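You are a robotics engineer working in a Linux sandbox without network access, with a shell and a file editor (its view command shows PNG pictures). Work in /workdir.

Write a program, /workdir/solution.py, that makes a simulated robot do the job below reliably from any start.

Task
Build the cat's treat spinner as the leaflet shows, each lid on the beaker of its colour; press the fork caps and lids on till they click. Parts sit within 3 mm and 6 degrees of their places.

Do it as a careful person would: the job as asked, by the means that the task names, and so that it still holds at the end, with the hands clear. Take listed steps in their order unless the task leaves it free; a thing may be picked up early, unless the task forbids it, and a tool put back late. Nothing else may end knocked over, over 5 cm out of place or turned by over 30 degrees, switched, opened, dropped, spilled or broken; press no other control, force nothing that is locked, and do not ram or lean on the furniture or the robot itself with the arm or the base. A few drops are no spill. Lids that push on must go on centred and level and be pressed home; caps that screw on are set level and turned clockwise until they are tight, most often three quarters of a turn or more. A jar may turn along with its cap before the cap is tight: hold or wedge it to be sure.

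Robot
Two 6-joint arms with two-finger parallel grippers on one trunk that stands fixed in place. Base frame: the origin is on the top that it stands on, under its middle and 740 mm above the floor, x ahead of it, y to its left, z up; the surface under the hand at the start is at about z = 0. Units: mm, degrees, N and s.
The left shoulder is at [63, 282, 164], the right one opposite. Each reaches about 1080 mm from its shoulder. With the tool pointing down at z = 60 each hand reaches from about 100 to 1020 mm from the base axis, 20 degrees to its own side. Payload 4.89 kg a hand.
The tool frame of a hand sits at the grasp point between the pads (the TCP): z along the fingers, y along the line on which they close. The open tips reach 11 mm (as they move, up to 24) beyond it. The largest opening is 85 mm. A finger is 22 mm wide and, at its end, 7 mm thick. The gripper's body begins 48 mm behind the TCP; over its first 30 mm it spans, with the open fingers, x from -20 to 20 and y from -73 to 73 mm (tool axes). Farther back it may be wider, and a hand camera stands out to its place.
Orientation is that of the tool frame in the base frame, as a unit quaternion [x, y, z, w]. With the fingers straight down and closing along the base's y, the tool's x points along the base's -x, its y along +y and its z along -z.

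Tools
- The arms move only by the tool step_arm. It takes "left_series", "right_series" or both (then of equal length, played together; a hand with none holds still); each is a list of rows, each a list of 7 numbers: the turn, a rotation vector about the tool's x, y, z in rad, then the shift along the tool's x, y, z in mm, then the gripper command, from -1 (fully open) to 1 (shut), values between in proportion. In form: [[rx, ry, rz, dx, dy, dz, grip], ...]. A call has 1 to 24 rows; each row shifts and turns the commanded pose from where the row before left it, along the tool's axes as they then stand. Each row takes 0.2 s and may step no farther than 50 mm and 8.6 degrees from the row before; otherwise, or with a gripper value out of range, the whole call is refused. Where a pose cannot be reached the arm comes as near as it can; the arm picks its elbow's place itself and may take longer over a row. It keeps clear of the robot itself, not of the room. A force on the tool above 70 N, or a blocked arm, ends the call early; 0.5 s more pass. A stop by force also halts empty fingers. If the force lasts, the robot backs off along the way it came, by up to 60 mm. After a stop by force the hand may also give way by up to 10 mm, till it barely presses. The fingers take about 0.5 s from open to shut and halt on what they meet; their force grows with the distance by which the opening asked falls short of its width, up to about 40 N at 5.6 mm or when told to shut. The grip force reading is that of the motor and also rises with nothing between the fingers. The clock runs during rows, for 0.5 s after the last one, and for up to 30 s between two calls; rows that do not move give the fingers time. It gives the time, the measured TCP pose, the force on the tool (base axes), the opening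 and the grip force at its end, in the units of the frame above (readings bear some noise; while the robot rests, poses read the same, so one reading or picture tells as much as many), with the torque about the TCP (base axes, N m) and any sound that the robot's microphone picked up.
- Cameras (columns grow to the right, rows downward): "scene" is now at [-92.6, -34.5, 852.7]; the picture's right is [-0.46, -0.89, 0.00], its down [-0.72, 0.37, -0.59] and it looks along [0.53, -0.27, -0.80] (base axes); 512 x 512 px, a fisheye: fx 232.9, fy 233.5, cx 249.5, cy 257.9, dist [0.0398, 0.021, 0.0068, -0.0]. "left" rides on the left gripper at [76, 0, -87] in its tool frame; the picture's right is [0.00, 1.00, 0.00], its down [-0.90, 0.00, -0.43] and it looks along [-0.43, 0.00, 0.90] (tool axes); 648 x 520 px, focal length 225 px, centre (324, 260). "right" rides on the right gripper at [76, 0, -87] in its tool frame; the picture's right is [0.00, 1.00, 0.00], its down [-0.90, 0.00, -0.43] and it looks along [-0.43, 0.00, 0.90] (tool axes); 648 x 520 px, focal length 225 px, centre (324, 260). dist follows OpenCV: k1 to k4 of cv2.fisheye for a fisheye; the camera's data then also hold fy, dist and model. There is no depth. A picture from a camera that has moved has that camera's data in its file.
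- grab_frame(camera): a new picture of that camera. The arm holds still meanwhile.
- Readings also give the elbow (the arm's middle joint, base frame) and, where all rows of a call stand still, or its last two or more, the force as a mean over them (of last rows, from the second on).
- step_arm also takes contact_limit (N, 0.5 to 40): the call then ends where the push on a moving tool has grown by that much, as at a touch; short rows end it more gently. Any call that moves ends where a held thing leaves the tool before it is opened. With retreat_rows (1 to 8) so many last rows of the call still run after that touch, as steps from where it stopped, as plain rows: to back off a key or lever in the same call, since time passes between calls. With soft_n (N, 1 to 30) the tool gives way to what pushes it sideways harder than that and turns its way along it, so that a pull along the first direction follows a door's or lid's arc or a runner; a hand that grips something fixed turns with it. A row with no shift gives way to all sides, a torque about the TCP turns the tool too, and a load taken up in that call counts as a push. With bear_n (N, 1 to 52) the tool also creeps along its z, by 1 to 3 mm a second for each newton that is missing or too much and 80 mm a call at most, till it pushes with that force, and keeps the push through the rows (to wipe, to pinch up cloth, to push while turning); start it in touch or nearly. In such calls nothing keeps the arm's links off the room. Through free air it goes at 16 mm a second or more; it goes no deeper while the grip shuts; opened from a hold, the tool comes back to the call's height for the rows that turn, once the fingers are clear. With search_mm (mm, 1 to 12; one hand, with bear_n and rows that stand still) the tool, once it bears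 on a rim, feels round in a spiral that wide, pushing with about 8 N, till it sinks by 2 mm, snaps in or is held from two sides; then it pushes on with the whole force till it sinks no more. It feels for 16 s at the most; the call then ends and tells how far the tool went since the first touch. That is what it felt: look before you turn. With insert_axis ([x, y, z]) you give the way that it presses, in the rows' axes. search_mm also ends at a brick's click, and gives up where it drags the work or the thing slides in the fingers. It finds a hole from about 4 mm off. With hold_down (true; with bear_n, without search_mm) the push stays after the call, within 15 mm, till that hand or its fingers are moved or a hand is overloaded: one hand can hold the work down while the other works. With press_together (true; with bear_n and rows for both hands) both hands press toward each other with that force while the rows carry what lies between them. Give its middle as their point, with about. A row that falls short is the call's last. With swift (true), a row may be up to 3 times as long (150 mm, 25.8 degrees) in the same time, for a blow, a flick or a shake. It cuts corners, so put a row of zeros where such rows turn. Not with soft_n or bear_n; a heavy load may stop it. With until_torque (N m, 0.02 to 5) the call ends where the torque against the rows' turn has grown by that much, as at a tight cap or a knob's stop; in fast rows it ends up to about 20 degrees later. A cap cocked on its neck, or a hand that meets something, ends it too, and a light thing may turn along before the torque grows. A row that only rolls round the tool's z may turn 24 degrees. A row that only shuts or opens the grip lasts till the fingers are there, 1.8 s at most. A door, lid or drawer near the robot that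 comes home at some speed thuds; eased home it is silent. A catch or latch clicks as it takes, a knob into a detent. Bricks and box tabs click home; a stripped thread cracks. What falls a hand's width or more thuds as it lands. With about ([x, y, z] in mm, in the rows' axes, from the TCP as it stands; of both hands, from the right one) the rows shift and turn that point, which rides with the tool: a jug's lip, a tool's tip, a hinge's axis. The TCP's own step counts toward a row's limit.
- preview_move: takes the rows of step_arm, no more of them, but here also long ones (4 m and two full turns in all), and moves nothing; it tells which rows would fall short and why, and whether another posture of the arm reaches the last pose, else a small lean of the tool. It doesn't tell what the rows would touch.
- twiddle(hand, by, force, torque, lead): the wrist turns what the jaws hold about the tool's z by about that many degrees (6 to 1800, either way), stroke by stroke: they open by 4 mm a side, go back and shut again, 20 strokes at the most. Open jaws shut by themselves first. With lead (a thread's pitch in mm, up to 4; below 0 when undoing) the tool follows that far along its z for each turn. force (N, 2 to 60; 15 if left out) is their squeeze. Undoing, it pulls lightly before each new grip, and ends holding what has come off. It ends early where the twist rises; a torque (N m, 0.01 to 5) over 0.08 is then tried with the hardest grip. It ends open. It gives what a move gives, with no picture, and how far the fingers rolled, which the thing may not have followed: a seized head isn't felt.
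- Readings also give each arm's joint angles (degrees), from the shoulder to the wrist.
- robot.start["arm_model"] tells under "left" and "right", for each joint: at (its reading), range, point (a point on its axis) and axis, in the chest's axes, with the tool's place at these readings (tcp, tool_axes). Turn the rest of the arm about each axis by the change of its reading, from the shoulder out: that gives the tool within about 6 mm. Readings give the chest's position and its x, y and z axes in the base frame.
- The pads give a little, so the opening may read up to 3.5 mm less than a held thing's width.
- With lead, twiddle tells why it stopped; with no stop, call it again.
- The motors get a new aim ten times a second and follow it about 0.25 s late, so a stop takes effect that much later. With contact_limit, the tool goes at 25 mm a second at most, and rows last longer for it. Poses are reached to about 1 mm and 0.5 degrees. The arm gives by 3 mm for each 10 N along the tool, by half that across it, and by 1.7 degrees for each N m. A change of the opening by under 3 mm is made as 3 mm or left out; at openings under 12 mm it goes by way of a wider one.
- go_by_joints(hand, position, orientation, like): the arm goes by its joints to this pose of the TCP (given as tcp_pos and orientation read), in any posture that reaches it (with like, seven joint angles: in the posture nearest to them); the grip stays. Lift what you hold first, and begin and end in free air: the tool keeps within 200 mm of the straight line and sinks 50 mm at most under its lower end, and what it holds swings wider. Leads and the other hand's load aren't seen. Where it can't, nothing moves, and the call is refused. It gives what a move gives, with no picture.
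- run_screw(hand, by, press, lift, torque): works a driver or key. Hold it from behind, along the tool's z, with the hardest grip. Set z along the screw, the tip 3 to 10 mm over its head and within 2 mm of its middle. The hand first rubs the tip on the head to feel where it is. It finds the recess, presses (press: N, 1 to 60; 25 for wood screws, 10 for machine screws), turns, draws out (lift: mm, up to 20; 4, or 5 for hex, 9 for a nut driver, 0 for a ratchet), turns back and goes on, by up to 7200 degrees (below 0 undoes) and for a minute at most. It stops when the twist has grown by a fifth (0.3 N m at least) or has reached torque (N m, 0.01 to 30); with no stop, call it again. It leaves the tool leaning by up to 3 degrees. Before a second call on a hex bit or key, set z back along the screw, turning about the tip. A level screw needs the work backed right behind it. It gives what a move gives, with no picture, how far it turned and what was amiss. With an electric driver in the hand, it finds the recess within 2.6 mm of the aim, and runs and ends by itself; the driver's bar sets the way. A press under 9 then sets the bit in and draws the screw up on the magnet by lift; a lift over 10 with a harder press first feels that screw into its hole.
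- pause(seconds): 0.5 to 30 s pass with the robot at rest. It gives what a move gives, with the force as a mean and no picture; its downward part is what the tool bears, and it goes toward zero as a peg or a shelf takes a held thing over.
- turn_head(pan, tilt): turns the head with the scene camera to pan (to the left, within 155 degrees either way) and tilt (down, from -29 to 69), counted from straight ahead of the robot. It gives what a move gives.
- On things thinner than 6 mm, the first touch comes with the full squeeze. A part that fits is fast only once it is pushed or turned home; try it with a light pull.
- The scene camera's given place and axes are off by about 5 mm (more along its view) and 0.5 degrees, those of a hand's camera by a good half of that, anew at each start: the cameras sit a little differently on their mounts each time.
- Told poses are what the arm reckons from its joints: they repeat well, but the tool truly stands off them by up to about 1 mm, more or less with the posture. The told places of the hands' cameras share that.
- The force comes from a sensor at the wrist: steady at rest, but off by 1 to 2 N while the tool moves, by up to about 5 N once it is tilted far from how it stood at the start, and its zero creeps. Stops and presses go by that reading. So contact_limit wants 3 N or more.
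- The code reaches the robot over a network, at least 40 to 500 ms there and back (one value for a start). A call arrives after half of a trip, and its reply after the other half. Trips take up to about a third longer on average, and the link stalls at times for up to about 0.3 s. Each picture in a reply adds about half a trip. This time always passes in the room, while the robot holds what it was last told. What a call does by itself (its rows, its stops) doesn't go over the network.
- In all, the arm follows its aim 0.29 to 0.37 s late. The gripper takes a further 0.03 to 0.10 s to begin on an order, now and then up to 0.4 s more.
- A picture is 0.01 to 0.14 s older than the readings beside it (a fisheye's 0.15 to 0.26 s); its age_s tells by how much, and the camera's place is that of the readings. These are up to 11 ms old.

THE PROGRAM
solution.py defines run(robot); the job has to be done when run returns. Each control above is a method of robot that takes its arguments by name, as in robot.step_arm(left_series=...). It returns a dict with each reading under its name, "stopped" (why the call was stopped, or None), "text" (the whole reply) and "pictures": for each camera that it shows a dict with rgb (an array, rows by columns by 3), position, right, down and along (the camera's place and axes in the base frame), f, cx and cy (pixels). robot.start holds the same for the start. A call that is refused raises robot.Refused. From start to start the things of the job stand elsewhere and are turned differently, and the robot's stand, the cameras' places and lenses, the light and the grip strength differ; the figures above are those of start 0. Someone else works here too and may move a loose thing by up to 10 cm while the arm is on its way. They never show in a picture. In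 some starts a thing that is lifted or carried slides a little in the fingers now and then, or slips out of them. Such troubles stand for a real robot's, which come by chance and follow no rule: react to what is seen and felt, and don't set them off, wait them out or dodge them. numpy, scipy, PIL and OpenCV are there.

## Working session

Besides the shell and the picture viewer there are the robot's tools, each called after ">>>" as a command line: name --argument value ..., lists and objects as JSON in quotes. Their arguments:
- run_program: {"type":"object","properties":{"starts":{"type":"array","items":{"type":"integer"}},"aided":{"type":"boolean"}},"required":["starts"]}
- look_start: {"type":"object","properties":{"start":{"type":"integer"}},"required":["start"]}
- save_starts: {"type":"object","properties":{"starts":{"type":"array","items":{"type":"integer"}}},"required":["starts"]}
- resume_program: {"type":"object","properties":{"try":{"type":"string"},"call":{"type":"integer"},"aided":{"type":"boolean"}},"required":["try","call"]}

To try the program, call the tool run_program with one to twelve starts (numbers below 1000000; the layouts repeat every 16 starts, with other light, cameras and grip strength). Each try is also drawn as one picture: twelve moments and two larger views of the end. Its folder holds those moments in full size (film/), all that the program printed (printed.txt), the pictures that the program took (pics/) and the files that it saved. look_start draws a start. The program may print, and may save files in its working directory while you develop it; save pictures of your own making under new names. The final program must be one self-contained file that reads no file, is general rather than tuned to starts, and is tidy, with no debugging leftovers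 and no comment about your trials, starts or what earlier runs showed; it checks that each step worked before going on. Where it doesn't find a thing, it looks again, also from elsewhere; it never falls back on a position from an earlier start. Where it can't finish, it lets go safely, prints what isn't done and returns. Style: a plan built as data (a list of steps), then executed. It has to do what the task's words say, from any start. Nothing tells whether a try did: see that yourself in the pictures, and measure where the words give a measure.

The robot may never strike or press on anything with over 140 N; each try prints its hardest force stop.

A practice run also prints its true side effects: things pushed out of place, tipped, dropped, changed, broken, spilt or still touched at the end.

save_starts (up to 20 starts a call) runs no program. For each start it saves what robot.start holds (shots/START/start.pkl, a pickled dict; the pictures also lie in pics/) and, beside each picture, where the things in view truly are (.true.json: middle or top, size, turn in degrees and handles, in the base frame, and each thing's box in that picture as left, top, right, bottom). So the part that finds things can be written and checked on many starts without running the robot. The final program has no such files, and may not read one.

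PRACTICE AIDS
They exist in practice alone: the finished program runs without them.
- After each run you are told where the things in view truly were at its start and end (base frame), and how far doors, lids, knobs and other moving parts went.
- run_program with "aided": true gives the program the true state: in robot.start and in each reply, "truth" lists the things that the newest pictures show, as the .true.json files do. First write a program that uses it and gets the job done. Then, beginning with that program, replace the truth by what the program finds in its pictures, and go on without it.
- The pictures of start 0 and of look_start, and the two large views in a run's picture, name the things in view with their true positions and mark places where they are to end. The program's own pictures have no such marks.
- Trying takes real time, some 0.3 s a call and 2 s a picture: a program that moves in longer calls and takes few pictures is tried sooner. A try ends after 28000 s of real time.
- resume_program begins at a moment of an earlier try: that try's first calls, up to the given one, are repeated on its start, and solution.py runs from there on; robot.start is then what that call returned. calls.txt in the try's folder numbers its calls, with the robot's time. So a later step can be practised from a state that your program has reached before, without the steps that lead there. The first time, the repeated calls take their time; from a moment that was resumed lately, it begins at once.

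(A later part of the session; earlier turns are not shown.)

```bash
cd /workdir && cat dev/src/46_world.py dev/src/50_rig.py
```

```text
# ---------------------------------------------------------------- what stands where

TABLE_LENGTH, TABLE_DEPTH, LEFT_WALL_GAP = 1400.0, 850.0, 170.0
SURE, LIKELY, GONE, FAINT_OUTLINE = 0.62, 0.45, 0.3, 0.15
NEARLY_FLAT, IN_SEAT = np.array([20, 20, 1.0, 0.15, 0.15, 20]), np.array([0.6, 0.6, 8, 2, 2, 2])


def tilt_of(pose):
    return angle_between(pose[:3, 2], UP)


def levelled(pose):
    return flat(pose[0, 3], pose[1, 3], yaw_of(pose))


class World:
    """The table and the things on it, as far as the pictures have shown them."""

    def __init__(self):
        self.things = make_things()
        self.base = self.things[0]
        self.mounts = {hand: np.eye(4) for hand in HANDS}
        self.far, self.left, self.measured = 2000.0, 2000.0, False

    def known(self, *skip):
        return [t for t in self.things if t.pose is not None and t not in skip]

    def lost(self):
        return [t for t in self.things if t.pose is None and t.seat is None]

    def loose(self):
        return [t for t in self.known() if t.seat is None]

    def missing(self, name):
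        """The name of what is not at hand to build in such a part, if anything."""
        at_hand = [thing.name for thing in self.loose()]
        return next((wanted for wanted in ("base", name) if wanted not in at_hand), None)

    def built_in(self):
        return [t for t in self.things if t.seat is not None]

    def part_in(self, seat):
        return next((t for t in self.things if t.seat is seat), None)

    def group(self, thing):
        """The thing with all that moves with it."""
        return [thing] + (self.built_in() if thing is self.base else [])

    def put(self, thing, pose):
        thing.pose = pose
        for part in self.group(thing)[1:]:
            part.pose = None if pose is None else pose @ part.seat

    def lose(self, thing):
        thing.near = thing.middle
        self.put(thing, None)

    def blocks(self, *skip):
        walls = [Block(shift(x=self.far + 100), np.array([100, 3000, 3000]), 0.0),
                 Block(shift(y=self.left + LEFT_WALL_GAP + 100), np.array([3000, 100, 3000]), 0.0)]
        return walls + [block for thing in self.known(*skip) for block in thing.blocks()]

    def bounds(self):
        return np.array([self.far - TABLE_DEPTH, self.left - TABLE_LENGTH]), np.array([self.far, self.left])

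    def measure_table(self, views):
        """Find the table's far and left edges, beyond which the walls stand."""
        along, across = np.arange(450.0, 1100, 4), np.arange(0.0, 1, 0.01)
        strips = [np.dstack(np.broadcast_arrays(along[:, None], 1000 * across - 550, 0)),
                  np.dstack(np.broadcast_arrays(450 * across + 130, along[:, None], 0))]
        edges = []
        for points in strips:
            pixels = [view.project(points) for view in views]
            seen = [view.sees(p) for view, p in zip(views, pixels)]
            wood = sum(s * (1 - v.paint("bare", p)) for v, p, s in zip(views, pixels, seen))
            share = np.percentile(wood / np.maximum(sum(seen), 1), 75, axis=1)
            edges.append(along[np.cumsum(share - 0.5).argmax()])
        (self.far, self.left), self.measured = edges, True
        for view in views:
            view.keep_to_table(*self.bounds())

    def search(self, views, middle=None, span=None, passes=((SURE, False), (LIKELY, True))):
        """Look for the lost things: on the whole table, or within a span of a place. Each pass
        tells the evidence needed and whether things may rest in unusual ways."""
        low, high = self.bounds()
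        if middle is not None:
            low, high = np.maximum(low, middle[:2] - span), np.minimum(high, middle[:2] + span)
        if (high - low).min() < 4 * CELL:
            return
        votes = Votes(views, low, high)
        for needed, anyhow in passes:
            for name in dict.fromkeys(t.name for t in self.lost()):
                lost = [t for t in self.lost() if t.name == name]
                for pose in self._candidates(votes, lost[0], len(lost), anyhow):
                    if lost and self._confirm(views, lost[0], pose, needed):
                        lost.pop(0)

    def _probes(self, thing):
        if thing is not self.base:
            return thing.shape.probes()
        parts = self.built_in()
        probes = [(paint, apply(part.seat, points), weight / len(parts))
                  for part in parts for paint, points, weight in part.shape.probes()]
        if not any(part.kind == "upright" for part in parts):
            for spots, weight in (([(3, 8), (-3, 8), (3, -8), (-3, -8)], 1.0),
                                  ([(20, 0), (-20, 0), (0, 26), (0, -26)], -1.0)):
                points = [(x + dx, SOCKETS_Y + dy, BASE_TOP) for x in SOCKETS_X for dx, dy in spots]
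                probes.append(("hole", np.array(points), weight))
        return probes

    def _candidates(self, votes, thing, count, anyhow):
        """Fitted poses that the thing may have, the best first: standing on the table as usual,
        or resting anyhow on the table or the base."""
        shape, probes, guesses = thing.shape, self._probes(thing), []
        grids = votes.grids({paint for paint, _, _ in probes}, self.known(self.base))
        rests = shape.rests if anyhow else shape.rests[:1]
        supports = [0.0, BASE_TOP - 3] if len(rests) > 1 and self.base.pose is not None else [0.0]
        for support, rest in itertools.product(supports, rests):
            poses = [shape.resting(turn("z", yaw) @ rest, support=support) for yaw in shape.yaws]
            guesses += votes.guesses(grids, probes, poses)[:count + 1]
        guesses.sort(key=lambda guess: -guess.score)
        found = [self._try(votes.views, thing, guess.pose) for guess in guesses[:(count + 1) * (1 + 2 * anyhow)]]
        self.put(thing, None)
        return [pose for _, pose in sorted(found, key=lambda entry: -entry[0])]

    def _try(self, views, thing, pose):
        """Fit the thing from a guessed pose, and turned from it; the best evidence and its pose."""
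        usual = tilt_of(pose) < 1 and abs(pose[2, 3]) < 1
        spins = [0] if thing.shape.radius > 100 else [0, 45, -45, 90] if usual else [0, 180]
        best, mounts = (0.0, pose), dict(self.mounts)
        for spin in spins:
            middle = apply(best[1], thing.shape.middle)
            self.put(thing, shift(*middle) @ turn("z", spin) @ shift(*-middle) @ best[1])
            group, scene = self.group(thing), self.known()
            fit(views, [Body(group, shift(*middle), ON_TABLE)], scene, (8, 5, 3), calibrate=thing is self.base)
            if not usual and evidence(views, group, scene)[0] > 0.2:
                self.fit_freely(views, thing)
                self._slide_along(views, thing)
            merit = evidence(views, group, scene)[0] + 0.1 * usual
            self.mounts.update(mounts)
            best = max(best, (merit, thing.pose), key=lambda entry: entry[0])
            if not 0.3 < best[0] < 0.85:
                break
        return best

    def _slide_along(self, views, thing):
        """Where a thing fits only in part, try whether it lies farther along its length."""
        def merit(pose):
            thing.pose = pose
            return evidence(views, [thing], self.known())[0]

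        start, length = thing.pose, np.eye(3)[np.ptp(thing.shape.corners, axis=0).argmax()]
        if 0.3 < merit(start) < 0.7 and thing.shape.radius > 40:
            thing.pose = max((start @ shift(*(along * length)) for along in range(-56, 57, 4)), key=merit)
            self.fit_freely(views, thing)

    def fit_freely(self, views, thing):
        """Fit a thing that may lie or lean anyhow; lay it flat where it is nearly so."""
        fit(views, [loose(thing, ANYHOW)], self.known(), (7, 5, 3, 2))
        up = thing.pose[2, :3]
        axis = np.eye(3)[np.abs(up).argmax()] * np.sign(up[np.abs(up).argmax()])
        if thing.kind in ROUND and abs(up[2]) < 0.7:
            axis = unit(up * (1, 1, 0))
        lean = np.cross(thing.pose[:3, :3] @ axis, UP)
        laid = thing.shape.resting(twist(np.r_[0, 0, 0, np.degrees(lean)]) @ thing.pose, *thing.middle[:2])
        if angle_between(up, axis) < 4 and abs((laid - thing.pose)[2, 3]) < 4:
            thing.pose = laid
            fit(views, [loose(thing)], self.known(), (3, 2))

    def _can_rest(self, thing):
        """Whether a thing takes no other's place, and lies flat on the table or leans on something."""
        blocks, points = self.blocks(thing), apply(thing.pose, thing.shape.outline())
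        up, lowest = np.abs(thing.pose[2, :3]), points[:, 2].min()
        level = up.max() > 0.99 or thing.kind in ROUND and up[2] < 0.3
        leans = any(block_distance(points, block).min() < 6 for block in blocks)
        return (all(block_distance(thing.middle, block) > 2 for block in blocks)
                and lowest > -6 and (leans or level and lowest < 6))

    def _confirm(self, views, thing, pose, needed):
        self.put(thing, pose)
        if thing is self.base:
            fit(views, [Body(self.group(thing), shift(*thing.middle), ON_TABLE)], self.known(),
                calibrate=not self.built_in())
        merit, count = evidence(views, self.group(thing), self.known())
        merit += FAINT_OUTLINE * (thing.kind == "leaflet")
        if not (merit > needed and count > 20 and (thing.kind not in PARTS or self._can_rest(thing))):
            self.put(thing, None)
            return False
        flipped = thing.pose @ shift(*thing.shape.middle) @ turn("x", 180) @ shift(*-thing.shape.middle)
        if len(thing.shape.marks):
            gain = mark_contrast(views, thing, flipped) - mark_contrast(views, thing, thing.pose)
            thing.pose = flipped if gain > (0.25 if thing.kind == "lid" else 0.1) else thing.pose
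        return True

    def calibrate(self, views):
        """Fit the cameras' mounts and all loose things together."""
        things = [t for t in self.known() if t.kind != "leaflet" and t.seat is None]
        fit(views, [loose(t) for t in things], self.known(), (4, 3, 2, 2), calibrate=True)

    def track(self, views, thing):
        """Fit a thing anew. False, leaving it as it was, if the last view does not show it there."""
        before, group, slack = thing.pose, self.group(thing), ON_TABLE
        if thing is self.base:
            self.put(thing, levelled(before))
            slack = NEARLY_FLAT
        elif thing.kind == "lid" and tilt_of(before) < 5:
            slack = ON_TABLE * (1, 1, 1, 1, 1, 0)
        fit(views, [Body(group, shift(*thing.middle), slack)], self.known(), (9, 5, 3, 2))
        merit, count = evidence(views[-1:], group, self.known())
        there = merit > LIKELY and count > 12
        if not there:
            self.put(thing, before)
        return there

    def missed(self, views, *skip):
        """The loose things near the camera which these pictures should show but do not."""
        gone = []
        for thing in self.loose():
            near = [view for view in views if np.linalg.norm(thing.middle - view.pose[:3, 3]) < 400
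                    and view.sees(view.project(thing.middle[None]))[0]]
            if near and thing not in skip and thing.kind != "leaflet":
                merit, count = evidence(near, self.group(thing), self.known())
                if merit < GONE and count > 30 and not self.track(near, thing):
                    gone.append(thing)
        return gone

    def sits(self, views, thing):
        """Whether the pictures show a built-in part in its seat."""
        self.track(views, self.base)
        seat = thing.pose = self.base.pose @ thing.seat
        fit(views, [Body([thing], shift(*thing.middle), IN_SEAT)], self.known(), (8, 5, 3, 2))
        off, merit = untwist(inverse(seat) @ thing.pose), evidence(views, [thing], self.known())[0]
        thing.pose = seat
        return (merit > GONE and off[2] < 4 and np.linalg.norm(off[:2]) < 3
                and np.linalg.norm(off[3:5]) < min(6, 180 / thing.shape.radius))

    def unseat(self, views, thing):
        """Count a part as loose again, and find how it lies askew on its seat."""
        seat, thing.seat, fits = thing.pose, None, []
        for x, y in ((0, 0), (4, 0), (-4, 0), (0, 4), (0, -4)):
            thing.pose = seat @ shift(x, y, 4)
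            self.fit_freely(views, thing)
            fits.append((evidence(views, [thing], self.known())[0], thing.pose))
        merit, thing.pose = max(fits, key=lambda entry: entry[0])
        if merit < GONE:
            self.lose(thing)

    def crowding(self, thing, within=45):
        """The loose parts near a thing, the nearest first."""
        gaps = {other: min(block_distance(apply(other.pose, other.shape.outline()), b).min() for b in thing.blocks())
                for other in self.loose() if other is not thing and other.kind in PARTS}
        return sorted((other for other in gaps if gaps[other] < within), key=gaps.get)

    def leaning_on(self, thing):
        """The loose parts that rest on this one."""
        return [other for other in self.crowding(thing, 5) if np.abs(other.pose[2, :3]).max() < 0.998]
# ---------------------------------------------------------------- moving the arms

ROW_MM, ROW_DEGREES, CALL_ROWS = 48.0, 8.3, 24


class Rig:
    """The robot, with what was last asked of each arm and what it last read."""

    def __init__(self, robot):
        self.robot, self.reply, self.clicks = robot, robot.start, 0
        self.offset = {hand: np.eye(4) for hand in HANDS}
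        self.asked = {hand: self.pose(hand) for hand in HANDS}
        self.opening = {hand: FULL_OPENING for hand in HANDS}

    def pose(self, hand):
        rotation = Rotation.from_quat(self.reply[hand + "_orientation"]).as_matrix()
        return frame(rotation, self.reply[hand + "_tcp_pos"]) @ self.offset[hand]

    def width(self, hand):
        return self.reply[hand + "_grip_width"]

    def correct(self, hand, tool):
        """From now on read the hand's pose so that it agrees with this finer measure of it."""
        change = inverse(self.pose(hand)) @ tool
        self.offset[hand], self.asked[hand] = self.offset[hand] @ change, self.asked[hand] @ change

    def picture(self, hand):
        return self._listen(self.robot.grab_frame(camera=hand))["pictures"][hand]

    def step(self, hand, poses, **options):
        """One call of step_arm; True if it ran to its end."""
        self.reply = self._listen(self.robot.step_arm(**{hand + "_series": self._rows(hand, poses)}, **options))
        whole = not (self.reply["stopped"] or "out of reach" in self.reply["text"])
        lag = np.abs(untwist(inverse(poses[-1]) @ self.pose(hand))) / np.repeat([1.5, 0.5], 3)
        if not whole or "bear_n" in options:
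            self.asked[hand] = self.pose(hand)
        elif "contact_limit" in options:
            self.asked[hand] = poses[-1]
        else:
            self.asked[hand] = blend(poses[-1], self.pose(hand), 1.0 if lag.max() > 1 else 0.25)
        return whole

    def follow(self, hand, way, pace=ROW_MM, **options):
        """Move through these poses in rows of at most pace mm; True if the hand got there."""
        poses = self._paced([self.asked[hand]] + list(way), pace)
        return all(self.step(hand, poses[i:i + CALL_ROWS], **options)
                   for i in range(0, len(poses), CALL_ROWS))

    def grip(self, hand, opening):
        self.opening[hand] = min(opening, FULL_OPENING)
        self.step(hand, [self.asked[hand]])
        return self.width(hand)

    def reachable(self, hand, pose):
        """Whether the robot itself finds the straight way to this pose within its reach."""
        rows = self._rows(hand, self._paced([self.asked[hand], pose], 20)[:CALL_ROWS])
        return "fall short" not in self.robot.preview_move(**{hand + "_series": rows})["text"]

    def _listen(self, reply):
        self.clicks += any(word in str(reply.get("heard")) for word in ("snap", "click"))
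        return reply

    def _rows(self, hand, poses):
        grip = 1 - 2 * self.opening[hand] / FULL_OPENING
        steps = [untwist(inverse(a) @ b) for a, b in zip([self.asked[hand]] + poses, poses)]
        return [np.radians(s[3:]).tolist() + s[:3].tolist() + [float(grip)] for s in steps]

    @staticmethod
    def _paced(way, pace):
        steps = np.array([untwist(inverse(a) @ b) for a, b in zip(way, way[1:])])
        cost = np.maximum(np.linalg.norm(steps[:, :3], axis=1) / pace,
                          np.linalg.norm(steps[:, 3:], axis=1) / ROW_DEGREES) + 1e-6
        marks = np.linspace(0, cost.sum(), int(np.ceil(cost.sum())) + 1)[1:-1]
        places = np.interp(marks, np.r_[0, np.cumsum(cost)], np.arange(len(way)))
        return [blend(way[int(p)], way[int(p) + 1], p % 1) for p in places] + [way[-1]]
```

```bash
cd /workdir && cat dev/src/60_planner.py
```

```text
# ---------------------------------------------------------------- choosing grasps and places

Hold = namedtuple("Hold", "point yaw width cost seats")
Grasp = namedtuple("Grasp", "pose width cost seats stands")
Move = namedtuple("Move", "cost hand thing grasp width park goal")
Put = namedtuple("Put", "cost goal park")
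Failure = namedtuple("Failure", "hand tool park")

# Where the pads may take each kind of part; with some holds it can only be set down elsewhere.
HOLDS = dict(
    trough=[Hold((x, 0, 17), 0, 50, abs(x) / 25, True) for x in range(-80, 81, 20)],
    upright=[Hold((0, 0, z), yaw, width, abs(z - 100) / 40 + yaw / 90, z == 100)
             for z in (100, 56, 14) for yaw, width in ((0, 30), (90, 18))],
    beaker=[Hold((0, 0, z), yaw, 50, (70 - z) / 40 + (yaw > 0), (z, yaw) == (70, 0))
            for z, step in ((70, 30), (28, 15), (14, 15)) for yaw in range(0, 180, step)],
    cap=[Hold((0, 0, 10), 0, 36.8, 0, True), Hold((0, 0, 10), 90, 24, 1, False)],
    lid=[Hold((0, 0, 10), 0, 56.8, 0, True)])
LOWEST_TIPS = dict(trough=11.0, upright=3.0, beaker=3.0, cap=3.5, lid=3.5)
PRESS_OPENING = dict(cap=12.0, lid=30.0)
BITE, PLAY, MOST_TILT, MOST_SEATING_TILT = 12.0, 14.0, 62.0, 45.0
FAR_LOOKS, NEAR_LOOK, LIFT, HOVER = (130.0, 75.0), 45.0, 14.0, 55.0
SWITCH_COST, FAILURE_COST = 0.4, 2.0
# Where an idle hand may wait: the arm's turn toward the middle, the hand's reach and its height.
PARKS = [(0, 360, 400), (-25, 360, 400), (-50, 360, 400), (25, 360, 400), (0, 230, 580), (30, 230, 580),
         (-90, 360, 400)]


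def raised(tool, width, floor):
    """The tool pose, raised where that is needed to keep the finger tips above a floor."""
    corners = [(x, y, tip_reach(width)) for x in (-PAD_HALF, PAD_HALF) for y in (-width / 2 - 7, width / 2 + 7)]
    return shift(z=max(floor - apply(tool, corners)[:, 2].min(), 0)) @ tool


def rest_for(shape, tool):
    """How a part so held can be set down with a steep hand: standing, or else on its side."""
    over = twist(np.r_[0, 0, 0, 90 * unit(tool[:3, 1] * (1, 1, 0))])
    return shape.resting(next((rest for rest in (np.eye(4), over) if steep(rest @ tool)), inverse(over)))


def clears_table(tool, width):
    balls = hand_balls(width + PLAY)
    return (apply(tool, balls[:, :3])[:, 2] - balls[:, 3]).min() > 1


@functools.cache
def grasps_of(kind, shape):
    """Tool poses in the part's frame with which it can be set down again, the handiest first."""
    grasps = []
    for hold, tilt in itertools.product(HOLDS[kind], range(-150, 151, 15)):
        tool = tool_pose(*hold.point, hold.yaw, tilt) @ shift(z=BITE - tip_reach(hold.width))
        rest, stands = rest_for(shape, tool), abs(tilt) <= MOST_TILT
        tool = raised(rest @ tool, hold.width, LOWEST_TIPS[kind] if stands else 3.0)
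        cost = hold.cost + (abs(tilt) / 15) ** 1.3 * (1.3 if tilt > 0 else 0.9)
        if clears_table(tool, hold.width):
            seats = hold.seats and abs(tilt) <= MOST_SEATING_TILT
            grasps.append(Grasp(inverse(rest) @ tool, hold.width, cost, seats, stands))
    return sorted(grasps, key=lambda grasp: grasp.cost)


def spins_of(thing):
    """The turns about its axis that leave a part as it was."""
    return [turn("z", yaw) for yaw in range(0, 360, 15 if thing.kind == "lid" else 180)]


def steep(tool):
    """Whether the fingers point down well enough and close nearly level."""
    return angle_between(tool[:3, 2], -UP) <= MOST_TILT and abs(tool[2, 1]) < 0.2


def park_pose(hand, park):
    pan, reach, height = park
    x, y, z = apply(flat(*SHOULDER[:2], pan), (reach, WRIST_SIDEWAYS, height)) * MIRROR[hand]
    return tool_pose(x, y, z, pan * MIRROR[hand][1])


class Planner:
    """Picks the hand, the grasp and the other arm's place for each move of a part."""

    def __init__(self, world, rig):
        self.world, self.rig, self.failures, self.busy = world, rig, [], None
        self.parked = {hand: PARKS[0] for hand in HANDS}
        self.later_pans = {hand: (-np.inf, np.inf) for hand in HANDS}

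    def space(self, hand, opening, other_pose=None, skip=(), load=None):
        other = [] if other_pose is None else arm_capsules(OTHER[hand], other_pose, FULL_OPENING)
        capsules = MAST + [(a, b, radius + margin) for (a, b, radius), margin in zip(other, ARM_MARGINS)]
        return Space(hand, self.rig.pose(hand), opening, self.world.blocks(*skip), capsules, load)

    def parks(self, hand):
        """The places where an idle arm can wait, the handiest first."""
        poses = [park_pose(hand, park) for park in PARKS]
        free = self.space(hand, FULL_OPENING).room(poses) >= AMPLE_ROOM
        pan = np.degrees(joints_for(hand, [self.rig.pose(hand)])[0, 0])
        return (list(itertools.compress(PARKS, free & self._stay_open(hand, poses)))
                or list(itertools.compress(PARKS, free)) or [(pan, 230, 580)])

    def foresee(self, shape, seat):
        """Note how far the arms can turn away from the base once a part stands in this seat."""
        pose = self.world.base.pose @ seat
        blocks = [block._replace(pose=pose @ block.pose) for block in shape.blocks]
        self.later_pans = {hand: free_pans(hand, tool_pose(*pose[:2, 3], 200), blocks) for hand in HANDS}

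    def _stay_open(self, hand, tools):
        joints, (low, high) = joints_for(hand, tools), self.later_pans[hand]
        return np.isfinite(joints).all(1) & (low < joints[:, 0]) & (joints[:, 0] < high)

    def cut_off(self, thing):
        """Whether the part that is built in next will keep the arms from turning to a loose part."""
        if not np.isfinite(list(self.later_pans.values())).any():
            return False
        tools = np.array([shift(z=LIFT) @ thing.pose @ spin @ grasp.pose for spin in spins_of(thing)
                          for grasp in grasps_of(thing.kind, thing.shape) if grasp.cost < 3])
        fitting = {hand: self.space(hand, FULL_OPENING, skip=self.world.known()).room(tools) >= AMPLE_ROOM
                   for hand in HANDS}
        return (np.any(list(fitting.values()))
                and not any((fitting[hand] & self._stay_open(hand, tools)).any() for hand in HANDS))

    def hemming(self):
        """The loose parts that keep an arm from turning on its foot."""
        return [thing for thing in self.world.loose() if thing.kind in PARTS and np.isfinite(
            [free_pans(hand, self.rig.pose(hand), thing.blocks()) for hand in HANDS]).any()]

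    def roomiest(self, hand, opening, ways, skip=()):
        """Of some ways, each a list of tool poses: the best one's cost, its index and the other
        arm's place."""
        ways, best = np.array(ways), (np.inf, None, None)
        rolls = np.nan_to_num(np.abs(joints_for(hand, ways[:, 0])[:, 5]))
        failed = [self._failed_parks(hand, way[0]) for way in ways]
        alone = self.space(hand, opening, skip=skip).room(ways[:, 0]) >= LEAST_ROOM
        parks, present = self.parks(OTHER[hand]) if alone.any() else [], self.parked[OTHER[hand]]
        for park in sorted(parks, key=lambda park: park != present):
            handicaps = (0.2 * rolls + SWITCH_COST * (park != present)
                         + [FAILURE_COST * (len(tried) + tried.count(park)) for tried in failed])
            hopeful = np.flatnonzero(alone & (handicaps < best[0] - 0.5))
            if not len(hopeful):
                continue
            space = self.space(hand, opening, park_pose(OTHER[hand], park), skip)
            room = space.room(ways[hopeful].reshape(-1, 4, 4)).reshape(len(hopeful), -1).min(1)
            costs = np.where(room < LEAST_ROOM, np.inf, np.maximum(AMPLE_ROOM - room, 0))
            costs += handicaps[hopeful]
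            if costs.min() < best[0]:
                best = (costs.min(), hopeful[costs.argmin()], park)
        return best

    def _failed_parks(self, hand, tool):
        """The other arm's place in each failure that the hand has had with about this pose."""
        return [failure.park for failure in self.failures
                if failure.hand == hand and np.abs(untwist(inverse(failure.tool) @ tool)).max() < 12]

    def pick(self, hand, thing, grasp):
        """The best way to take a thing with this grasp, as a move without a goal; or None."""
        tools = [thing.pose @ spin @ grasp.pose for spin in spins_of(thing)]
        tools = np.array([raised(tool, grasp.width, 3.0) for tool in tools if steep(tool)])
        if len(tools):
            space = self.space(hand, grasp.width + PLAY, skip=[thing])
            tools = tools[space.room(shift(z=LIFT) @ tools) >= LEAST_ROOM]
        for extra, far in enumerate(FAR_LOOKS if len(tools) else ()):
            ways = [[tool @ shift(z=-back) for back in (0, 12, *np.linspace(25, far, 4))] for tool in tools]
            cost, index, park = self.roomiest(hand, grasp.width + PLAY, ways)
            if index is not None:
                cost += 3 * extra + SWITCH_COST * (hand != self.busy)
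                return Move(cost, hand, thing, inverse(thing.pose) @ tools[index], grasp.width, park, None)
        return None

    def put(self, move, goals):
        """The best of these poses for the part, given how it is held; its cost is infinite if the
        hand cannot bring it to any."""
        goals = [goal for goal in goals if steep(goal @ move.grasp)]
        if not goals:
            return Put(np.inf, None, None)
        tools = [goal @ move.grasp for goal in goals]
        ways = [[shift(z=rise) @ tool for rise in (0, 25, HOVER + 20)] + [tool @ shift(z=-60)] for tool in tools]
        cost, index, park = self.roomiest(move.hand, move.width + PLAY, ways, skip=[move.thing])
        return Put(cost, None if index is None else goals[index], park)

    def seats(self, thing, grasp, seat):
        """The poses in which a part so held fills its seat."""
        goals = [self.world.base.pose @ seat @ spin for spin in spins_of(thing)]
        if thing.kind == "lid":
            goals = [goal for goal in goals if abs((goal @ grasp)[:3, 1] @ self.world.base.pose[:3, 0]) < 0.13]
        return goals

    def direct(self, thing, seat, ceiling=np.inf):
        """The best move that takes a thing straight to its seat; or None."""
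        best = None
        for grasp, hand in itertools.product(grasps_of(thing.kind, thing.shape), HANDS):
            move = grasp.seats and grasp.cost < ceiling and self.pick(hand, thing, grasp)
            if move and grasp.cost + move.cost < ceiling:
                cost = grasp.cost + move.cost + self.put(move, self.seats(thing, move.grasp, seat)).cost
                if cost < ceiling:
                    best, ceiling = move._replace(cost=cost), cost
        return best

    def press(self, thing):
        """The best way to set the finger tips on top of a built-in part, as a move; or None."""
        opening, top, moves = PRESS_OPENING[thing.kind], thing.shape.corners[:, 2].max(), []
        for hand, tilt in itertools.product(HANDS, (0, -15, 15, -30, 30)):
            tool = tool_pose(0, 0, top, 0, tilt) @ shift(-PAD_HALF * np.sign(tilt), 0, -tip_reach(opening))
            move = Move(0, hand, thing, tool, opening, None, None)
            put = self.put(move, self.seats(thing, tool, thing.seat))
            cost = put.cost + abs(tilt) / 4 + (hand != self.busy)
            moves += [move._replace(cost=cost, park=put.park, goal=put.goal)] if np.isfinite(cost) else []
        return min(moves, key=lambda move: move.cost, default=None)

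    def free_spots(self, thing):
        """Places on the table that are well clear of all else, the handiest first."""
        low, high = self.world.bounds()
        spots = np.array([(x, y, 10) for x in np.arange(low[0] + 90, high[0] - 90, 30)
                          for y in np.arange(low[1] + 90, high[1] - 90, 30)])
        gap = np.min([block_distance(spots, b) for b in self.world.blocks(thing)], axis=0)
        gap -= np.linalg.norm(thing.shape.corners[:, :2], axis=1).max()
        reach = np.sort([np.linalg.norm((spots - SHOULDER * MIRROR[hand])[:, :2], axis=1) for hand in HANDS], 0)
        from_mast = np.linalg.norm(spots[:, :2], axis=1)
        cost = (ramp(gap, 75, 25) * 3 + ramp(reach[0], 360, 230) * 3 + ramp(reach[1], 650, 900) * 2
                + ramp(from_mast, 300, 150) * 3 + np.linalg.norm(spots - thing.middle, axis=1) / 300)
        chosen, free = [], (gap > 25) & (reach[0] > 245) & (from_mast > 180)
        tools = [shift(*spot) @ DOWN for spot in spots]
        free &= np.any([self._stay_open(hand, tools) for hand in HANDS], axis=0)
        for failure in self.failures:
            cost += 2 * FAILURE_COST * (np.linalg.norm(spots[:, :2] - failure.tool[:2, 3], axis=1) < 50)
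        for spot in spots[free][np.argsort(cost[free])]:
            if len(chosen) < 6 and all(np.linalg.norm(spot - other) > 70 for other in chosen):
                chosen.append(spot)
        return chosen

    def picks(self, thing, standing):
        """Moves that take a thing so that it can be set down standing, or only on its side."""
        for grasp, hand in itertools.product(grasps_of(thing.kind, thing.shape), HANDS):
            move = grasp.stands == standing and self.pick(hand, thing, grasp)
            if move:
                yield move._replace(cost=move.cost + grasp.cost)

    def relay(self, thing, seat=None):
        """A move that sets a thing down in a free place, standing or else on its side; or None."""
        moves = (move for standing in (True, False) for move in
                 sorted(itertools.islice(self.picks(thing, standing), 8 if standing else 3), key=lambda move: move.cost))
        return next(filter(None, (self.set_down(move, seat) for move in moves)), None)

    def make_room(self, things, seat=None):
        """A move that takes one of these parts to a handier place, or else one that is in their way."""
        others = [other for thing in things for other in self.world.leaning_on(thing)]
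        others += self.hemming() if things else []
        others += [other for thing in things for other in self.world.crowding(thing)]
        relays = (self.relay(thing, seat if thing in things else None) for thing in things + others
                  if not self.world.leaning_on(thing))
        return next(filter(None, relays), None)

    def set_down(self, move, seat=None):
        """The move with a free place on the table as its goal, from which the part can be brought
        on toward a seat; or None."""
        rest = rest_for(move.thing.shape, move.grasp)
        for spot in self.free_spots(move.thing):
            goals = [flat(*spot[:2], yaw) @ rest for yaw in range(0, 360, 30)]
            for _ in range(2):
                goal = self.put(move, goals).goal
                if goal is None:
                    break
                if self._leads_on(move.thing, goal, seat):
                    return move._replace(goal=goal)
                goals = [other for other in goals if abs((other @ inverse(goal))[0, 0]) < 0.8]
        return None

    def _leads_on(self, thing, pose, seat):
        before, thing.pose = thing.pose, pose
        if seat is None:
            good = not self.cut_off(thing)
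        else:
            good = self.direct(thing, seat) if tilt_of(pose) < 1 else next(self.picks(thing, True), None)
        thing.pose = before
        return bool(good)

    def viewpoints(self, hand, place, load=None, skip=()):
        """Tool poses from which a hand's camera sees a place from near by and from several sides."""
        tools = np.array([tool_pose(*place[:2], 30, yaw, pitch) @ shift(aside, 0, -back)
                          for yaw in range(0, 360, 30)
                          for pitch, aside, back in ((0, 60, 190), (-25, 0, 220), (20, 0, 220))])
        space = self.space(hand, FULL_OPENING, park_pose(OTHER[hand], self.parked[OTHER[hand]]), skip, load)
        tools = tools[space.room(tools) >= AMPLE_ROOM]
        sides = unit(apply(tools, CAMERA_MOUNT[:3, 3]) - place)[:, :2]
        chosen, gaps = [], np.linalg.norm(sides, axis=1)
        while len(chosen) < 4 and (gaps > 0.25).any():
            chosen.append(gaps.argmax())
            gaps = np.minimum(gaps + (len(chosen) == 1), np.linalg.norm(sides - sides[chosen[-1]], axis=1))
        return sorted(tools[chosen], key=lambda tool: joints_for(hand, [tool])[0, 5])
```

```bash
cd /workdir && cat dev/src/70_builder.py dev/src/80_plan.py
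```

```text
# ---------------------------------------------------------------- doing the job

# Survey poses of the left hand as x, y, z, yaw and pitch; the right hand's are mirrored.
HIGH_VIEWS = [(480, 286, 330, 0, -10), (300, 286, 330, 0, -25), (280, 60, 330, 0, -20), (480, 20, 330, 0, -10)]
ROLLED_VIEWS = [(290, 70, 250, 75, 0), (290, 40, 250, -90, 0), (250, 20, 250, -165, 0)]
MORE_VIEWS = [(560, 430, 330, 0, -10), (260, 680, 330, 40, -20), (330, 470, 330, 0, -25),
              (60, 130, 330, -60, -10), (-20, 150, 330, -90, 10)]
JUST_TAKEN, IN_HAND = np.array([2, 0.4, 0, 0, 0, 0.1]), np.array([0.12, 0.12, 2, 0.05, 0.3, 0.05])
SIDEWAYS = np.array([0.7, 0.7, 0, 0, 0, 0])
# How a load may slip between the pads, and how much better that must fit a picture to be believed.
Slip = namedtuple("Slip", "slack reaches gain")
SINKING = Slip(np.array([0, 0, 8, 0, 0, 0.0]), (14, 7, 4), -0.05)
ROLLING = Slip(np.array([0, 0, 0, 0, 0, 12.0]), (18, 10, 5, 3), 0.04)
SLIDING = Slip(np.array([8, 0, 0, 0, 0, 0.0]), (14, 7, 4), 0.25)
TIPPING = Slip(np.array([3, 0, 3, 0, 10, 0.0]), (14, 7, 4), 0.3)
PERCHED, SPARE_ROOMS, MOST_MOVES, MOST_SETBACKS = 100.0, (0, 15, 30), 20, 3


class Builder:
    """Finds the parts, and brings each to its seat."""

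    def __init__(self, robot):
        self.rig, self.world = Rig(robot), World()
        self.planner, self.held = Planner(self.world, self.rig), None

    # ------------------------------------------------------------ moving

    def load(self, hand):
        """What the hand carries, as balls in the tool frame, and the things that they stand for."""
        if not self.held or self.held.hand != hand:
            return None, []
        points = apply(inverse(self.held.grasp), self.held.thing.shape.outline())
        return np.c_[points, np.ones(len(points))], [self.held.thing]

    def space(self, hand):
        load, skip = self.load(hand)
        opening = self.held.width if skip else self.rig.opening[hand]
        return self.planner.space(hand, opening, self.rig.pose(OTHER[hand]), skip, load)

    def feel(self, hand, way, **options):
        """Move through some poses, minding the load; True if nothing stopped the hand."""
        arrived = self.rig.follow(hand, way, **options)
        if self.held and self.held.hand == hand:
            self.mind_load()
        return arrived

    def mind_load(self):
        hand, thing = self.held.hand, self.held.thing
        thing.pose = self.rig.pose(hand) @ inverse(self.held.grasp)
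        if self.rig.width(hand) < self.held.width - 6 or "left the tool" in str(self.rig.reply["stopped"]):
            self.held = None
            self.world.lose(thing)
            raise Trouble(f"the {thing.name} is not in the fingers")

    def move(self, hand, way, **options):
        if not self.feel(hand, way, **options):
            raise Trouble(f"the {hand} arm did not get to {way[-1][:3, 3].round()}")

    def travel(self, hand, goal):
        """Go to a pose by a clear way; where the robot stops short, by one with more room."""
        for spare in SPARE_ROOMS:
            legs = self.space(hand).route(self.rig.asked[hand], goal, spare)
            if legs is None:
                break
            if all(self.advance(hand, leg) for leg in legs):
                return
        raise NoWay(f"the {hand} arm has no way to {goal[:3, 3].round()}")

    def advance(self, hand, leg):
        """Go along one leg of a way. False if the arm is stopped; it then backs off as it came."""
        way = [self.rig.asked[hand]] + leg
        if self.feel(hand, leg):
            return True
        struck = self.rig.reply["stopped"]
        reached = np.argmin([np.linalg.norm(untwist(inverse(pose) @ self.rig.pose(hand))) for pose in way])
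        self.feel(hand, way[:max(reached, 1)][:-4:-1], pace=20)
        if struck:
            raise Trouble(f"the {hand} arm met something on its way")
        return False

    def park(self, hand, park=None):
        park = park or self.planner.parks(hand)[0]
        goal = park_pose(hand, park)
        if np.abs(untwist(inverse(goal) @ self.rig.pose(hand))).max() > 5:
            self.travel(hand, goal)
        self.planner.parked[hand] = park

    def make_way(self, hand, park=None):
        """Park the other arm; the hand first draws back if it is in the way."""
        self.planner.busy = hand
        try:
            self.park(OTHER[hand], park)
        except NoWay:
            self.park(hand)
            self.park(OTHER[hand], park)

    # ------------------------------------------------------------ looking

    def look(self, hand, resting=None):
        """A picture from the hand's camera, which also tells how its load sits in the fingers.
        A load that is not lifted yet comes with the pose in which it rested."""
        picture = self.rig.picture(hand)
        capsules = MAST + [capsule for h in HANDS for capsule in
                           arm_capsules(h, self.rig.pose(h), self.rig.width(h))[:9 if h == hand else None]]
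        view = View(picture, hand, self.world.mounts, self.rig.width(hand), capsules)
        self.rig.correct(hand, view.tool)
        if self.held and self.held.hand == hand:
            self.mind_load()
            self.fit_load(view, resting)
            view.clear = view.clear_of([self.held.thing])
        if self.world.measured:
            view.keep_to_table(*self.world.bounds())
        return view

    def fit_load(self, view, resting):
        """Measure where the pads have taken the load, or how it has slipped between them since."""
        thing, scene = self.held.thing, self.world.known()
        across = unit(np.cross(view.tool[:3, 1], UP))
        pads = frame(np.c_[across, np.cross(UP, across), UP],
                     apply(view.tool, (0, 0, tip_reach(self.held.width) - BITE / 2)))
        slips = [SINKING] + [ROLLING] * (thing.kind == "beaker") + [SLIDING, TIPPING] * bool(thing.shape.radius > 40)
        if resting is not None:
            thing.pose = shift(z=(resting - thing.pose)[2, 3]) @ thing.pose
            slack = JUST_TAKEN + (0, 0, 0, 0, 0, 2 * (thing.kind == "beaker"))
            slips = [Slip(slack, (5, 3, 2, 2), -0.05), Slip(slack, (14, 7, 4, 2, 2), 0.1)]
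        merit = evidence([view], [thing], scene)[0]
        for slip in slips:
            before = thing.pose
            fit([view], [Body([thing], thing.pose if slip is ROLLING else pads, slip.slack)], scene, slip.reaches)
            if resting is None:
                fit([view], [Body([thing], pads, IN_HAND)], scene, (3, 2))
            after = evidence([view], [thing], scene)[0]
            thing.pose, merit = (thing.pose, after) if after > max(merit + slip.gain, GONE) else (before, merit)
        self.held = self.held._replace(grasp=inverse(thing.pose) @ view.tool)

    def visit(self, hand, poses):
        """Pictures from those of some poses that the hand can get to."""
        views = []
        if not self.load(hand)[1]:
            self.rig.opening[hand] = FULL_OPENING
        for pose in poses:
            if self.space(hand).room([pose])[0] >= LEAST_ROOM:
                with contextlib.suppress(NoWay):
                    self.travel(hand, pose)
                    views.append(self.look(hand))
        return views

    def tour(self, rows):
        """Pictures from some survey poses, by both hands."""
        views = []
        for hand in HANDS:
            self.make_way(hand)
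            side = -MIRROR[hand][1]
            views += self.visit(hand, [tool_pose(x, side * y, z, side * yaw, pitch) for x, y, z, yaw, pitch in rows])
        return views

    def survey(self):
        """Find the table and the things, and learn how the cameras sit on the hands."""
        for hand in HANDS:
            self.move(hand, [shift(z=400 - self.rig.pose(hand)[2, 3]) @ self.rig.pose(hand)])
        views = self.tour(HIGH_VIEWS)
        self.world.measure_table(views)
        self.world.search(views, passes=[(SURE, False)])
        views += self.tour(ROLLED_VIEWS)
        self.world.calibrate(views)
        self.world.search(views)
        if self.world.lost():
            views += self.tour(MORE_VIEWS)
            self.world.search(views)
        self.world.calibrate(views)
        for thing in self.world.known():
            if tilt_of(thing.pose) > 1:
                self.world.lose(thing)
        self.find("base")

    def examine(self, place):
        """Pictures of a place from near by and from several sides."""
        hands = [self.held.hand] if self.held else HANDS
        options = [(self.planner.viewpoints(hand, place, *self.load(hand)), hand) for hand in hands]
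        poses, hand = max(options, key=lambda option: (len(option[0]), option[1] == self.planner.busy))
        self.make_way(hand, self.planner.parked[OTHER[hand]])
        return self.visit(hand, poses)

    def find(self, needed):
        """Look for what is lost: near where it was, then all over the table, and that again from
        other places if it is needed now."""
        strays = [thing for thing in self.world.lost() if thing.near is not None]
        for thing in strays:
            place, thing.near = thing.near, None
            if thing.pose is None:
                views = self.examine(place)
                self.notice(*views)
                self.world.search(views, place, 220)
        for change in (0, -50, 50):
            if self.world.missing(needed) or change == 0 and any(thing.pose is None for thing in strays):
                views = self.tour(np.add(HIGH_VIEWS + MORE_VIEWS, (0, 0, change, change, 0)))
                self.notice(*views)
                self.world.search(views)
        if self.world.missing(needed):
            raise Impasse(f"the {self.world.missing(needed)} is not to be found")

    def notice(self, *views):
        """Count as lost what these pictures no longer show in its place; True if there is any."""
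        gone = self.world.missed(views, *([self.held.thing] if self.held else []))
        for thing in gone:
            self.world.lose(thing)
        return bool(gone)

    # ------------------------------------------------------------ taking and putting

    def choose(self, step):
        """The next move toward this step: its part to the seat or to a handier place. Parts that are
        in the way, or that it would cut off from the arms, first go to a free place."""
        things, best = [t for t in self.world.loose() if t.name == step.part], None
        self.planner.foresee(things[0].shape, step.seat)
        cut_off = [t for t in self.world.loose() if t.kind in PARTS and t not in things and self.planner.cut_off(t)]
        for thing in things:
            if not self.world.leaning_on(thing) and thing.pose[2, 3] < PERCHED:
                best = self.planner.direct(thing, step.seat, best.cost if best else np.inf) or best
        best = self.planner.make_room(cut_off) or best or self.planner.make_room(things, step.seat)
        if not best:
            for thing in things:
                self.world.lose(thing)
            raise Trouble(f"no grasp fits the {step.part}")
        return best

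    def take(self, move):
        hand, thing = move.hand, move.thing
        self.planner.failures.append(Failure(hand, thing.pose @ move.grasp, move.park))
        self.make_way(hand, move.park)
        self.rig.opening[hand] = move.width + PLAY
        looks = [thing.pose @ move.grasp @ shift(z=-back) for back in FAR_LOOKS]
        self.travel(hand, looks[int(self.space(hand).room(looks)[0] < LEAST_ROOM)])
        for back in (NEAR_LOOK, 25):
            view = self.look(hand)
            if not self.world.track([view], thing):
                self.world.lose(thing)
            if thing.pose is None or self.notice(view):
                raise Trouble(f"things are not as they were round the {thing.name}")
            tool = thing.pose @ move.grasp
            way = [tool @ shift(z=-gap) for gap in (0, 20, 45)]
            if self.space(hand).room(way).min() < 0.5 or back == NEAR_LOOK and not self.rig.reachable(hand, tool):
                raise Trouble(f"there is no room to take the {thing.name} so")
            self.move(hand, [tool @ shift(z=-back)], pace=25)
        if not self.feel(hand, [tool], pace=5, contact_limit=8):
            self.move(hand, [tool @ shift(z=-60)])
            self.world.lose(thing)
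            raise Trouble(f"the fingers met something at the {thing.name}")
        if abs(self.rig.grip(hand, 0) - move.width) > 4:
            self.rig.grip(hand, move.width + PLAY)
            self.move(hand, [tool @ shift(z=-60)])
            self.world.lose(thing)
            raise Trouble(f"the fingers did not close on the {thing.name} as they should")
        self.planner.failures.pop()
        self.held = move
        self.look(hand, resting=tool @ inverse(move.grasp))
        if not self.feel(hand, [shift(z=LIFT) @ tool], pace=5, contact_limit=10):
            self.release()
            raise Trouble(f"the {thing.name} is held fast")

    def bring(self, goals, height):
        """Carry the load to a height over the best of these poses, and return that pose."""
        put = self.planner.put(self.held, goals)
        if put.goal is None:
            raise Trouble(f"the {self.held.thing.name} cannot be brought there as it is held")
        self.planner.failures.append(Failure(self.held.hand, put.goal @ self.held.grasp, put.park))
        self.make_way(self.held.hand, put.park)
        self.travel(self.held.hand, shift(z=height) @ put.goal @ self.held.grasp)
        if not self.rig.reachable(self.held.hand, put.goal @ self.held.grasp):
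            raise Trouble(f"the place for the {self.held.thing.name} is out of reach")
        self.planner.failures.pop()
        return put.goal

    def lower(self, goal, depth, force):
        """Lower the load toward a pose, at most so far past it, till it meets this force. Returns
        how far above the pose it ends."""
        hand = self.held.hand
        self.feel(hand, [shift(z=-depth) @ goal @ self.held.grasp], pace=1.6, contact_limit=force)
        return (self.held.thing.pose - goal)[2, 3]

    def release(self):
        """Let go of the load where it is, draw back, and return a picture of it."""
        hand, tool, width = self.held.hand, self.rig.pose(self.held.hand), self.held.width
        if np.linalg.norm((self.rig.asked[hand] - tool)[:3, 3]) > 2:
            self.rig.follow(hand, [tool], pace=4)
        self.held = None
        self.rig.grip(hand, width + PLAY)
        self.move(hand, [tool @ shift(z=-60)], pace=15)
        return self.look(hand)

    def set_down(self):
        """Put the load down in a free place on the table."""
        move = self.held if self.held.goal is not None else self.planner.set_down(self.held)
        self.held = self.held._replace(goal=None)
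        if move is None:
            raise Trouble(f"there is no place to set the {self.held.thing.name} down")
        goal = self.bring([move.goal], HOVER)
        if self.notice(self.look(move.hand)):
            raise Trouble("things have moved round the free place")
        self.move(move.hand, [shift(z=8) @ goal @ self.held.grasp], pace=20)
        self.lower(goal, 8, 4)
        view = self.release()
        move.thing.pose = goal
        if not self.world.track([view], move.thing):
            self.world.lose(move.thing)

    # ------------------------------------------------------------ building in

    def aim(self, views, step, spin):
        """Where the pictures show the seat, given how the parts that take the new one stand."""
        base = self.world.base
        if not self.world.track(views, base):
            self.world.lose(base)
            raise Trouble("the base is not where it was")
        offsets = []
        for host in self.world.built_in():
            if host.kind == step.host and abs(host.seat[0, 3] - step.seat[0, 3]) < 50:
                fit(views, [Body([host], host.pose, SIDEWAYS)], self.world.known(), (4, 2.5, 2))
                offsets.append((host.pose - base.pose @ host.seat)[:3, 3])
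        return shift(*np.mean(offsets or [np.zeros(3)], axis=0)) @ base.pose @ step.seat @ spin

    def insert(self, step):
        """Bring the load into its seat, push it home and let go of it."""
        hand, thing = self.held.hand, self.held.thing
        goal = self.bring(self.planner.seats(thing, self.held.grasp, step.seat), step.entry + HOVER)
        spin, views = inverse(self.world.base.pose @ step.seat) @ goal, []
        for gap in (7, 3):
            views.append(self.look(hand))
            goal = self.aim(views, step, spin)
            self.move(hand, [shift(z=step.entry + gap) @ goal @ self.held.grasp], pace=15)
        self.rig.clicks = 0
        left = self.lower(goal, 5, 6)
        if step.push and left < step.entry - 1 and not self.rig.clicks:
            left = self.lower(goal, 3 + 0.3 * step.push - min(left, 0), step.push)
        if left > step.play and not self.rig.clicks:
            way_down = (-UP @ self.rig.pose(hand)[:3, :3]).tolist()
            self.rig.step(hand, [self.rig.asked[hand]] * 3, bear_n=max(step.push, 10), search_mm=4,
                          insert_axis=way_down)
            self.feel(hand, [self.rig.pose(hand)])
            left = (thing.pose - goal)[2, 3]
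        if left > step.play and not self.rig.clicks:
            self.feel(hand, [shift(z=step.entry + 15 - left) @ self.rig.pose(hand)], pace=5, contact_limit=10)
            raise Trouble(f"the {thing.name} stuck {left:.0f} mm above its seat")
        thing.pose, thing.seat = goal, step.seat
        view = self.release()
        if not (step.clicks and self.rig.clicks):
            self.check(thing, view)

    def check(self, thing, view):
        """Make sure that a part sits in its seat; if it does not, it counts as loose again."""
        if not self.world.sits([view], thing):
            views = self.examine(thing.middle)
            if not self.world.sits(views, thing):
                self.world.unseat(views, thing)
                raise Trouble(f"the {thing.name} does not sit in its place")

    def press(self, thing):
        """Press a part in its seat with the finger tips on its top, till it clicks."""
        move = self.planner.press(thing)
        if move is None:
            raise Trouble(f"no hand can press the {thing.name}")
        hand, tool = move.hand, move.goal @ move.grasp
        self.planner.failures.append(Failure(hand, tool, move.park))
        self.make_way(hand, move.park)
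        self.rig.opening[hand] = move.width
        self.travel(hand, shift(z=25) @ tool)
        self.move(hand, [shift(z=8) @ tool], pace=8)
        for force in (25, 40):
            if not self.rig.clicks:
                self.rig.follow(hand, [shift(z=-4 - 0.3 * force) @ tool], pace=1.6, contact_limit=force)
        self.rig.follow(hand, [shift(z=25) @ tool], pace=12)
        if not self.rig.clicks:
            self.world.unseat(self.examine(thing.middle), thing)
            raise Trouble(f"the {thing.name} did not click")
        self.planner.failures.pop()

    def build_in(self, step):
        """Do one step of the plan, trying again after each trouble."""
        setbacks = 0
        for _ in range(MOST_MOVES):
            try:
                if not self.world.part_in(step.seat):
                    self.find(step.part)
                    if not self.held:
                        setbacks = 0
                        self.take(self.choose(step))
                    if self.held.goal is not None or self.held.thing.name != step.part or setbacks >= MOST_SETBACKS:
                        self.set_down()
                        continue
                    self.insert(step)
                if step.clicks and not self.rig.clicks:
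                    self.press(self.world.part_in(step.seat))
                return
            except Trouble as trouble:
                setbacks += 1
                print(f"{step.part}: {trouble}")
        raise Impasse(f"the {step.part} could not be built in")

    def let_go(self):
        """Set the load down in a free place, or else on whatever lies under it."""
        try:
            self.set_down()
        except Trouble:
            if self.held:
                thing = self.held.thing
                self.lower(thing.shape.resting(thing.pose, *thing.middle[:2]), 8, 4)
                self.release()

    def finish(self):
        """Put down what is still held, and draw both hands clear."""
        for hand in sorted(HANDS, key=lambda hand: hand != self.planner.busy):
            try:
                if self.held:
                    self.let_go()
                self.park(hand)
            except Trouble as trouble:
                print(f"While drawing back: {trouble}")
# ---------------------------------------------------------------- the plan

Step = namedtuple("Step", "stage part seat entry play push clicks host")
BEAKERS_X = (SOCKETS_X[1:] + SOCKETS_X[:-1]) / 2

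# For each part: its picture in the leaflet, its seat on the base, how far above that it begins to
# enter, how far above it the part may seem to stop, how hard it is then pushed home (N), whether
# it clicks, and the kind of part that takes it.
PLAN = (
    [Step(2, "trough", shift(0, RECESS_Y, 20), 7, 2.2, 0, False, None)]
    + [Step(3, "upright", shift(x, SOCKETS_Y, 9), 18, 5, 14, False, None) for x in SOCKETS_X]
    + [Step(4, f"{colour} beaker", shift(x, SOCKETS_Y, 51), 19, 5, 0, False, "upright")
       for colour, x in zip(COLOURS, BEAKERS_X)]
    + [Step(5, "cap", shift(x, SOCKETS_Y, 116.5), 5.5, 2.8, 24, True, "upright") for x in SOCKETS_X]
    + [Step(6, f"{colour} lid", shift(x, SOCKETS_Y, 123), 8, 3.5, 24, True, "beaker")
       for colour, x in zip(COLOURS, BEAKERS_X)])


def in_order(steps, base_pose):
    """The leaflet's order; within a picture, parts that would hem in a shoulder come last."""
    def shoulder_gap(step):
        place = (base_pose @ step.seat)[:2, 3]
        return min(300, *(np.linalg.norm(place - (SHOULDER * MIRROR[hand])[:2]) for hand in HANDS))

    return sorted(steps, key=lambda step: (step.stage, -shoulder_gap(step)))


def run(robot):
    builder, steps = Builder(robot), PLAN
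    try:
        builder.survey()
        steps = in_order(steps, builder.world.base.pose)
        while steps:
            builder.build_in(steps[0])
            steps.pop(0)
    except (Trouble, Impasse, robot.Refused) as trouble:
        print(f"Stopped: {trouble}. Not built in: {', '.join(step.part for step in steps)}.")
    builder.finish()
```

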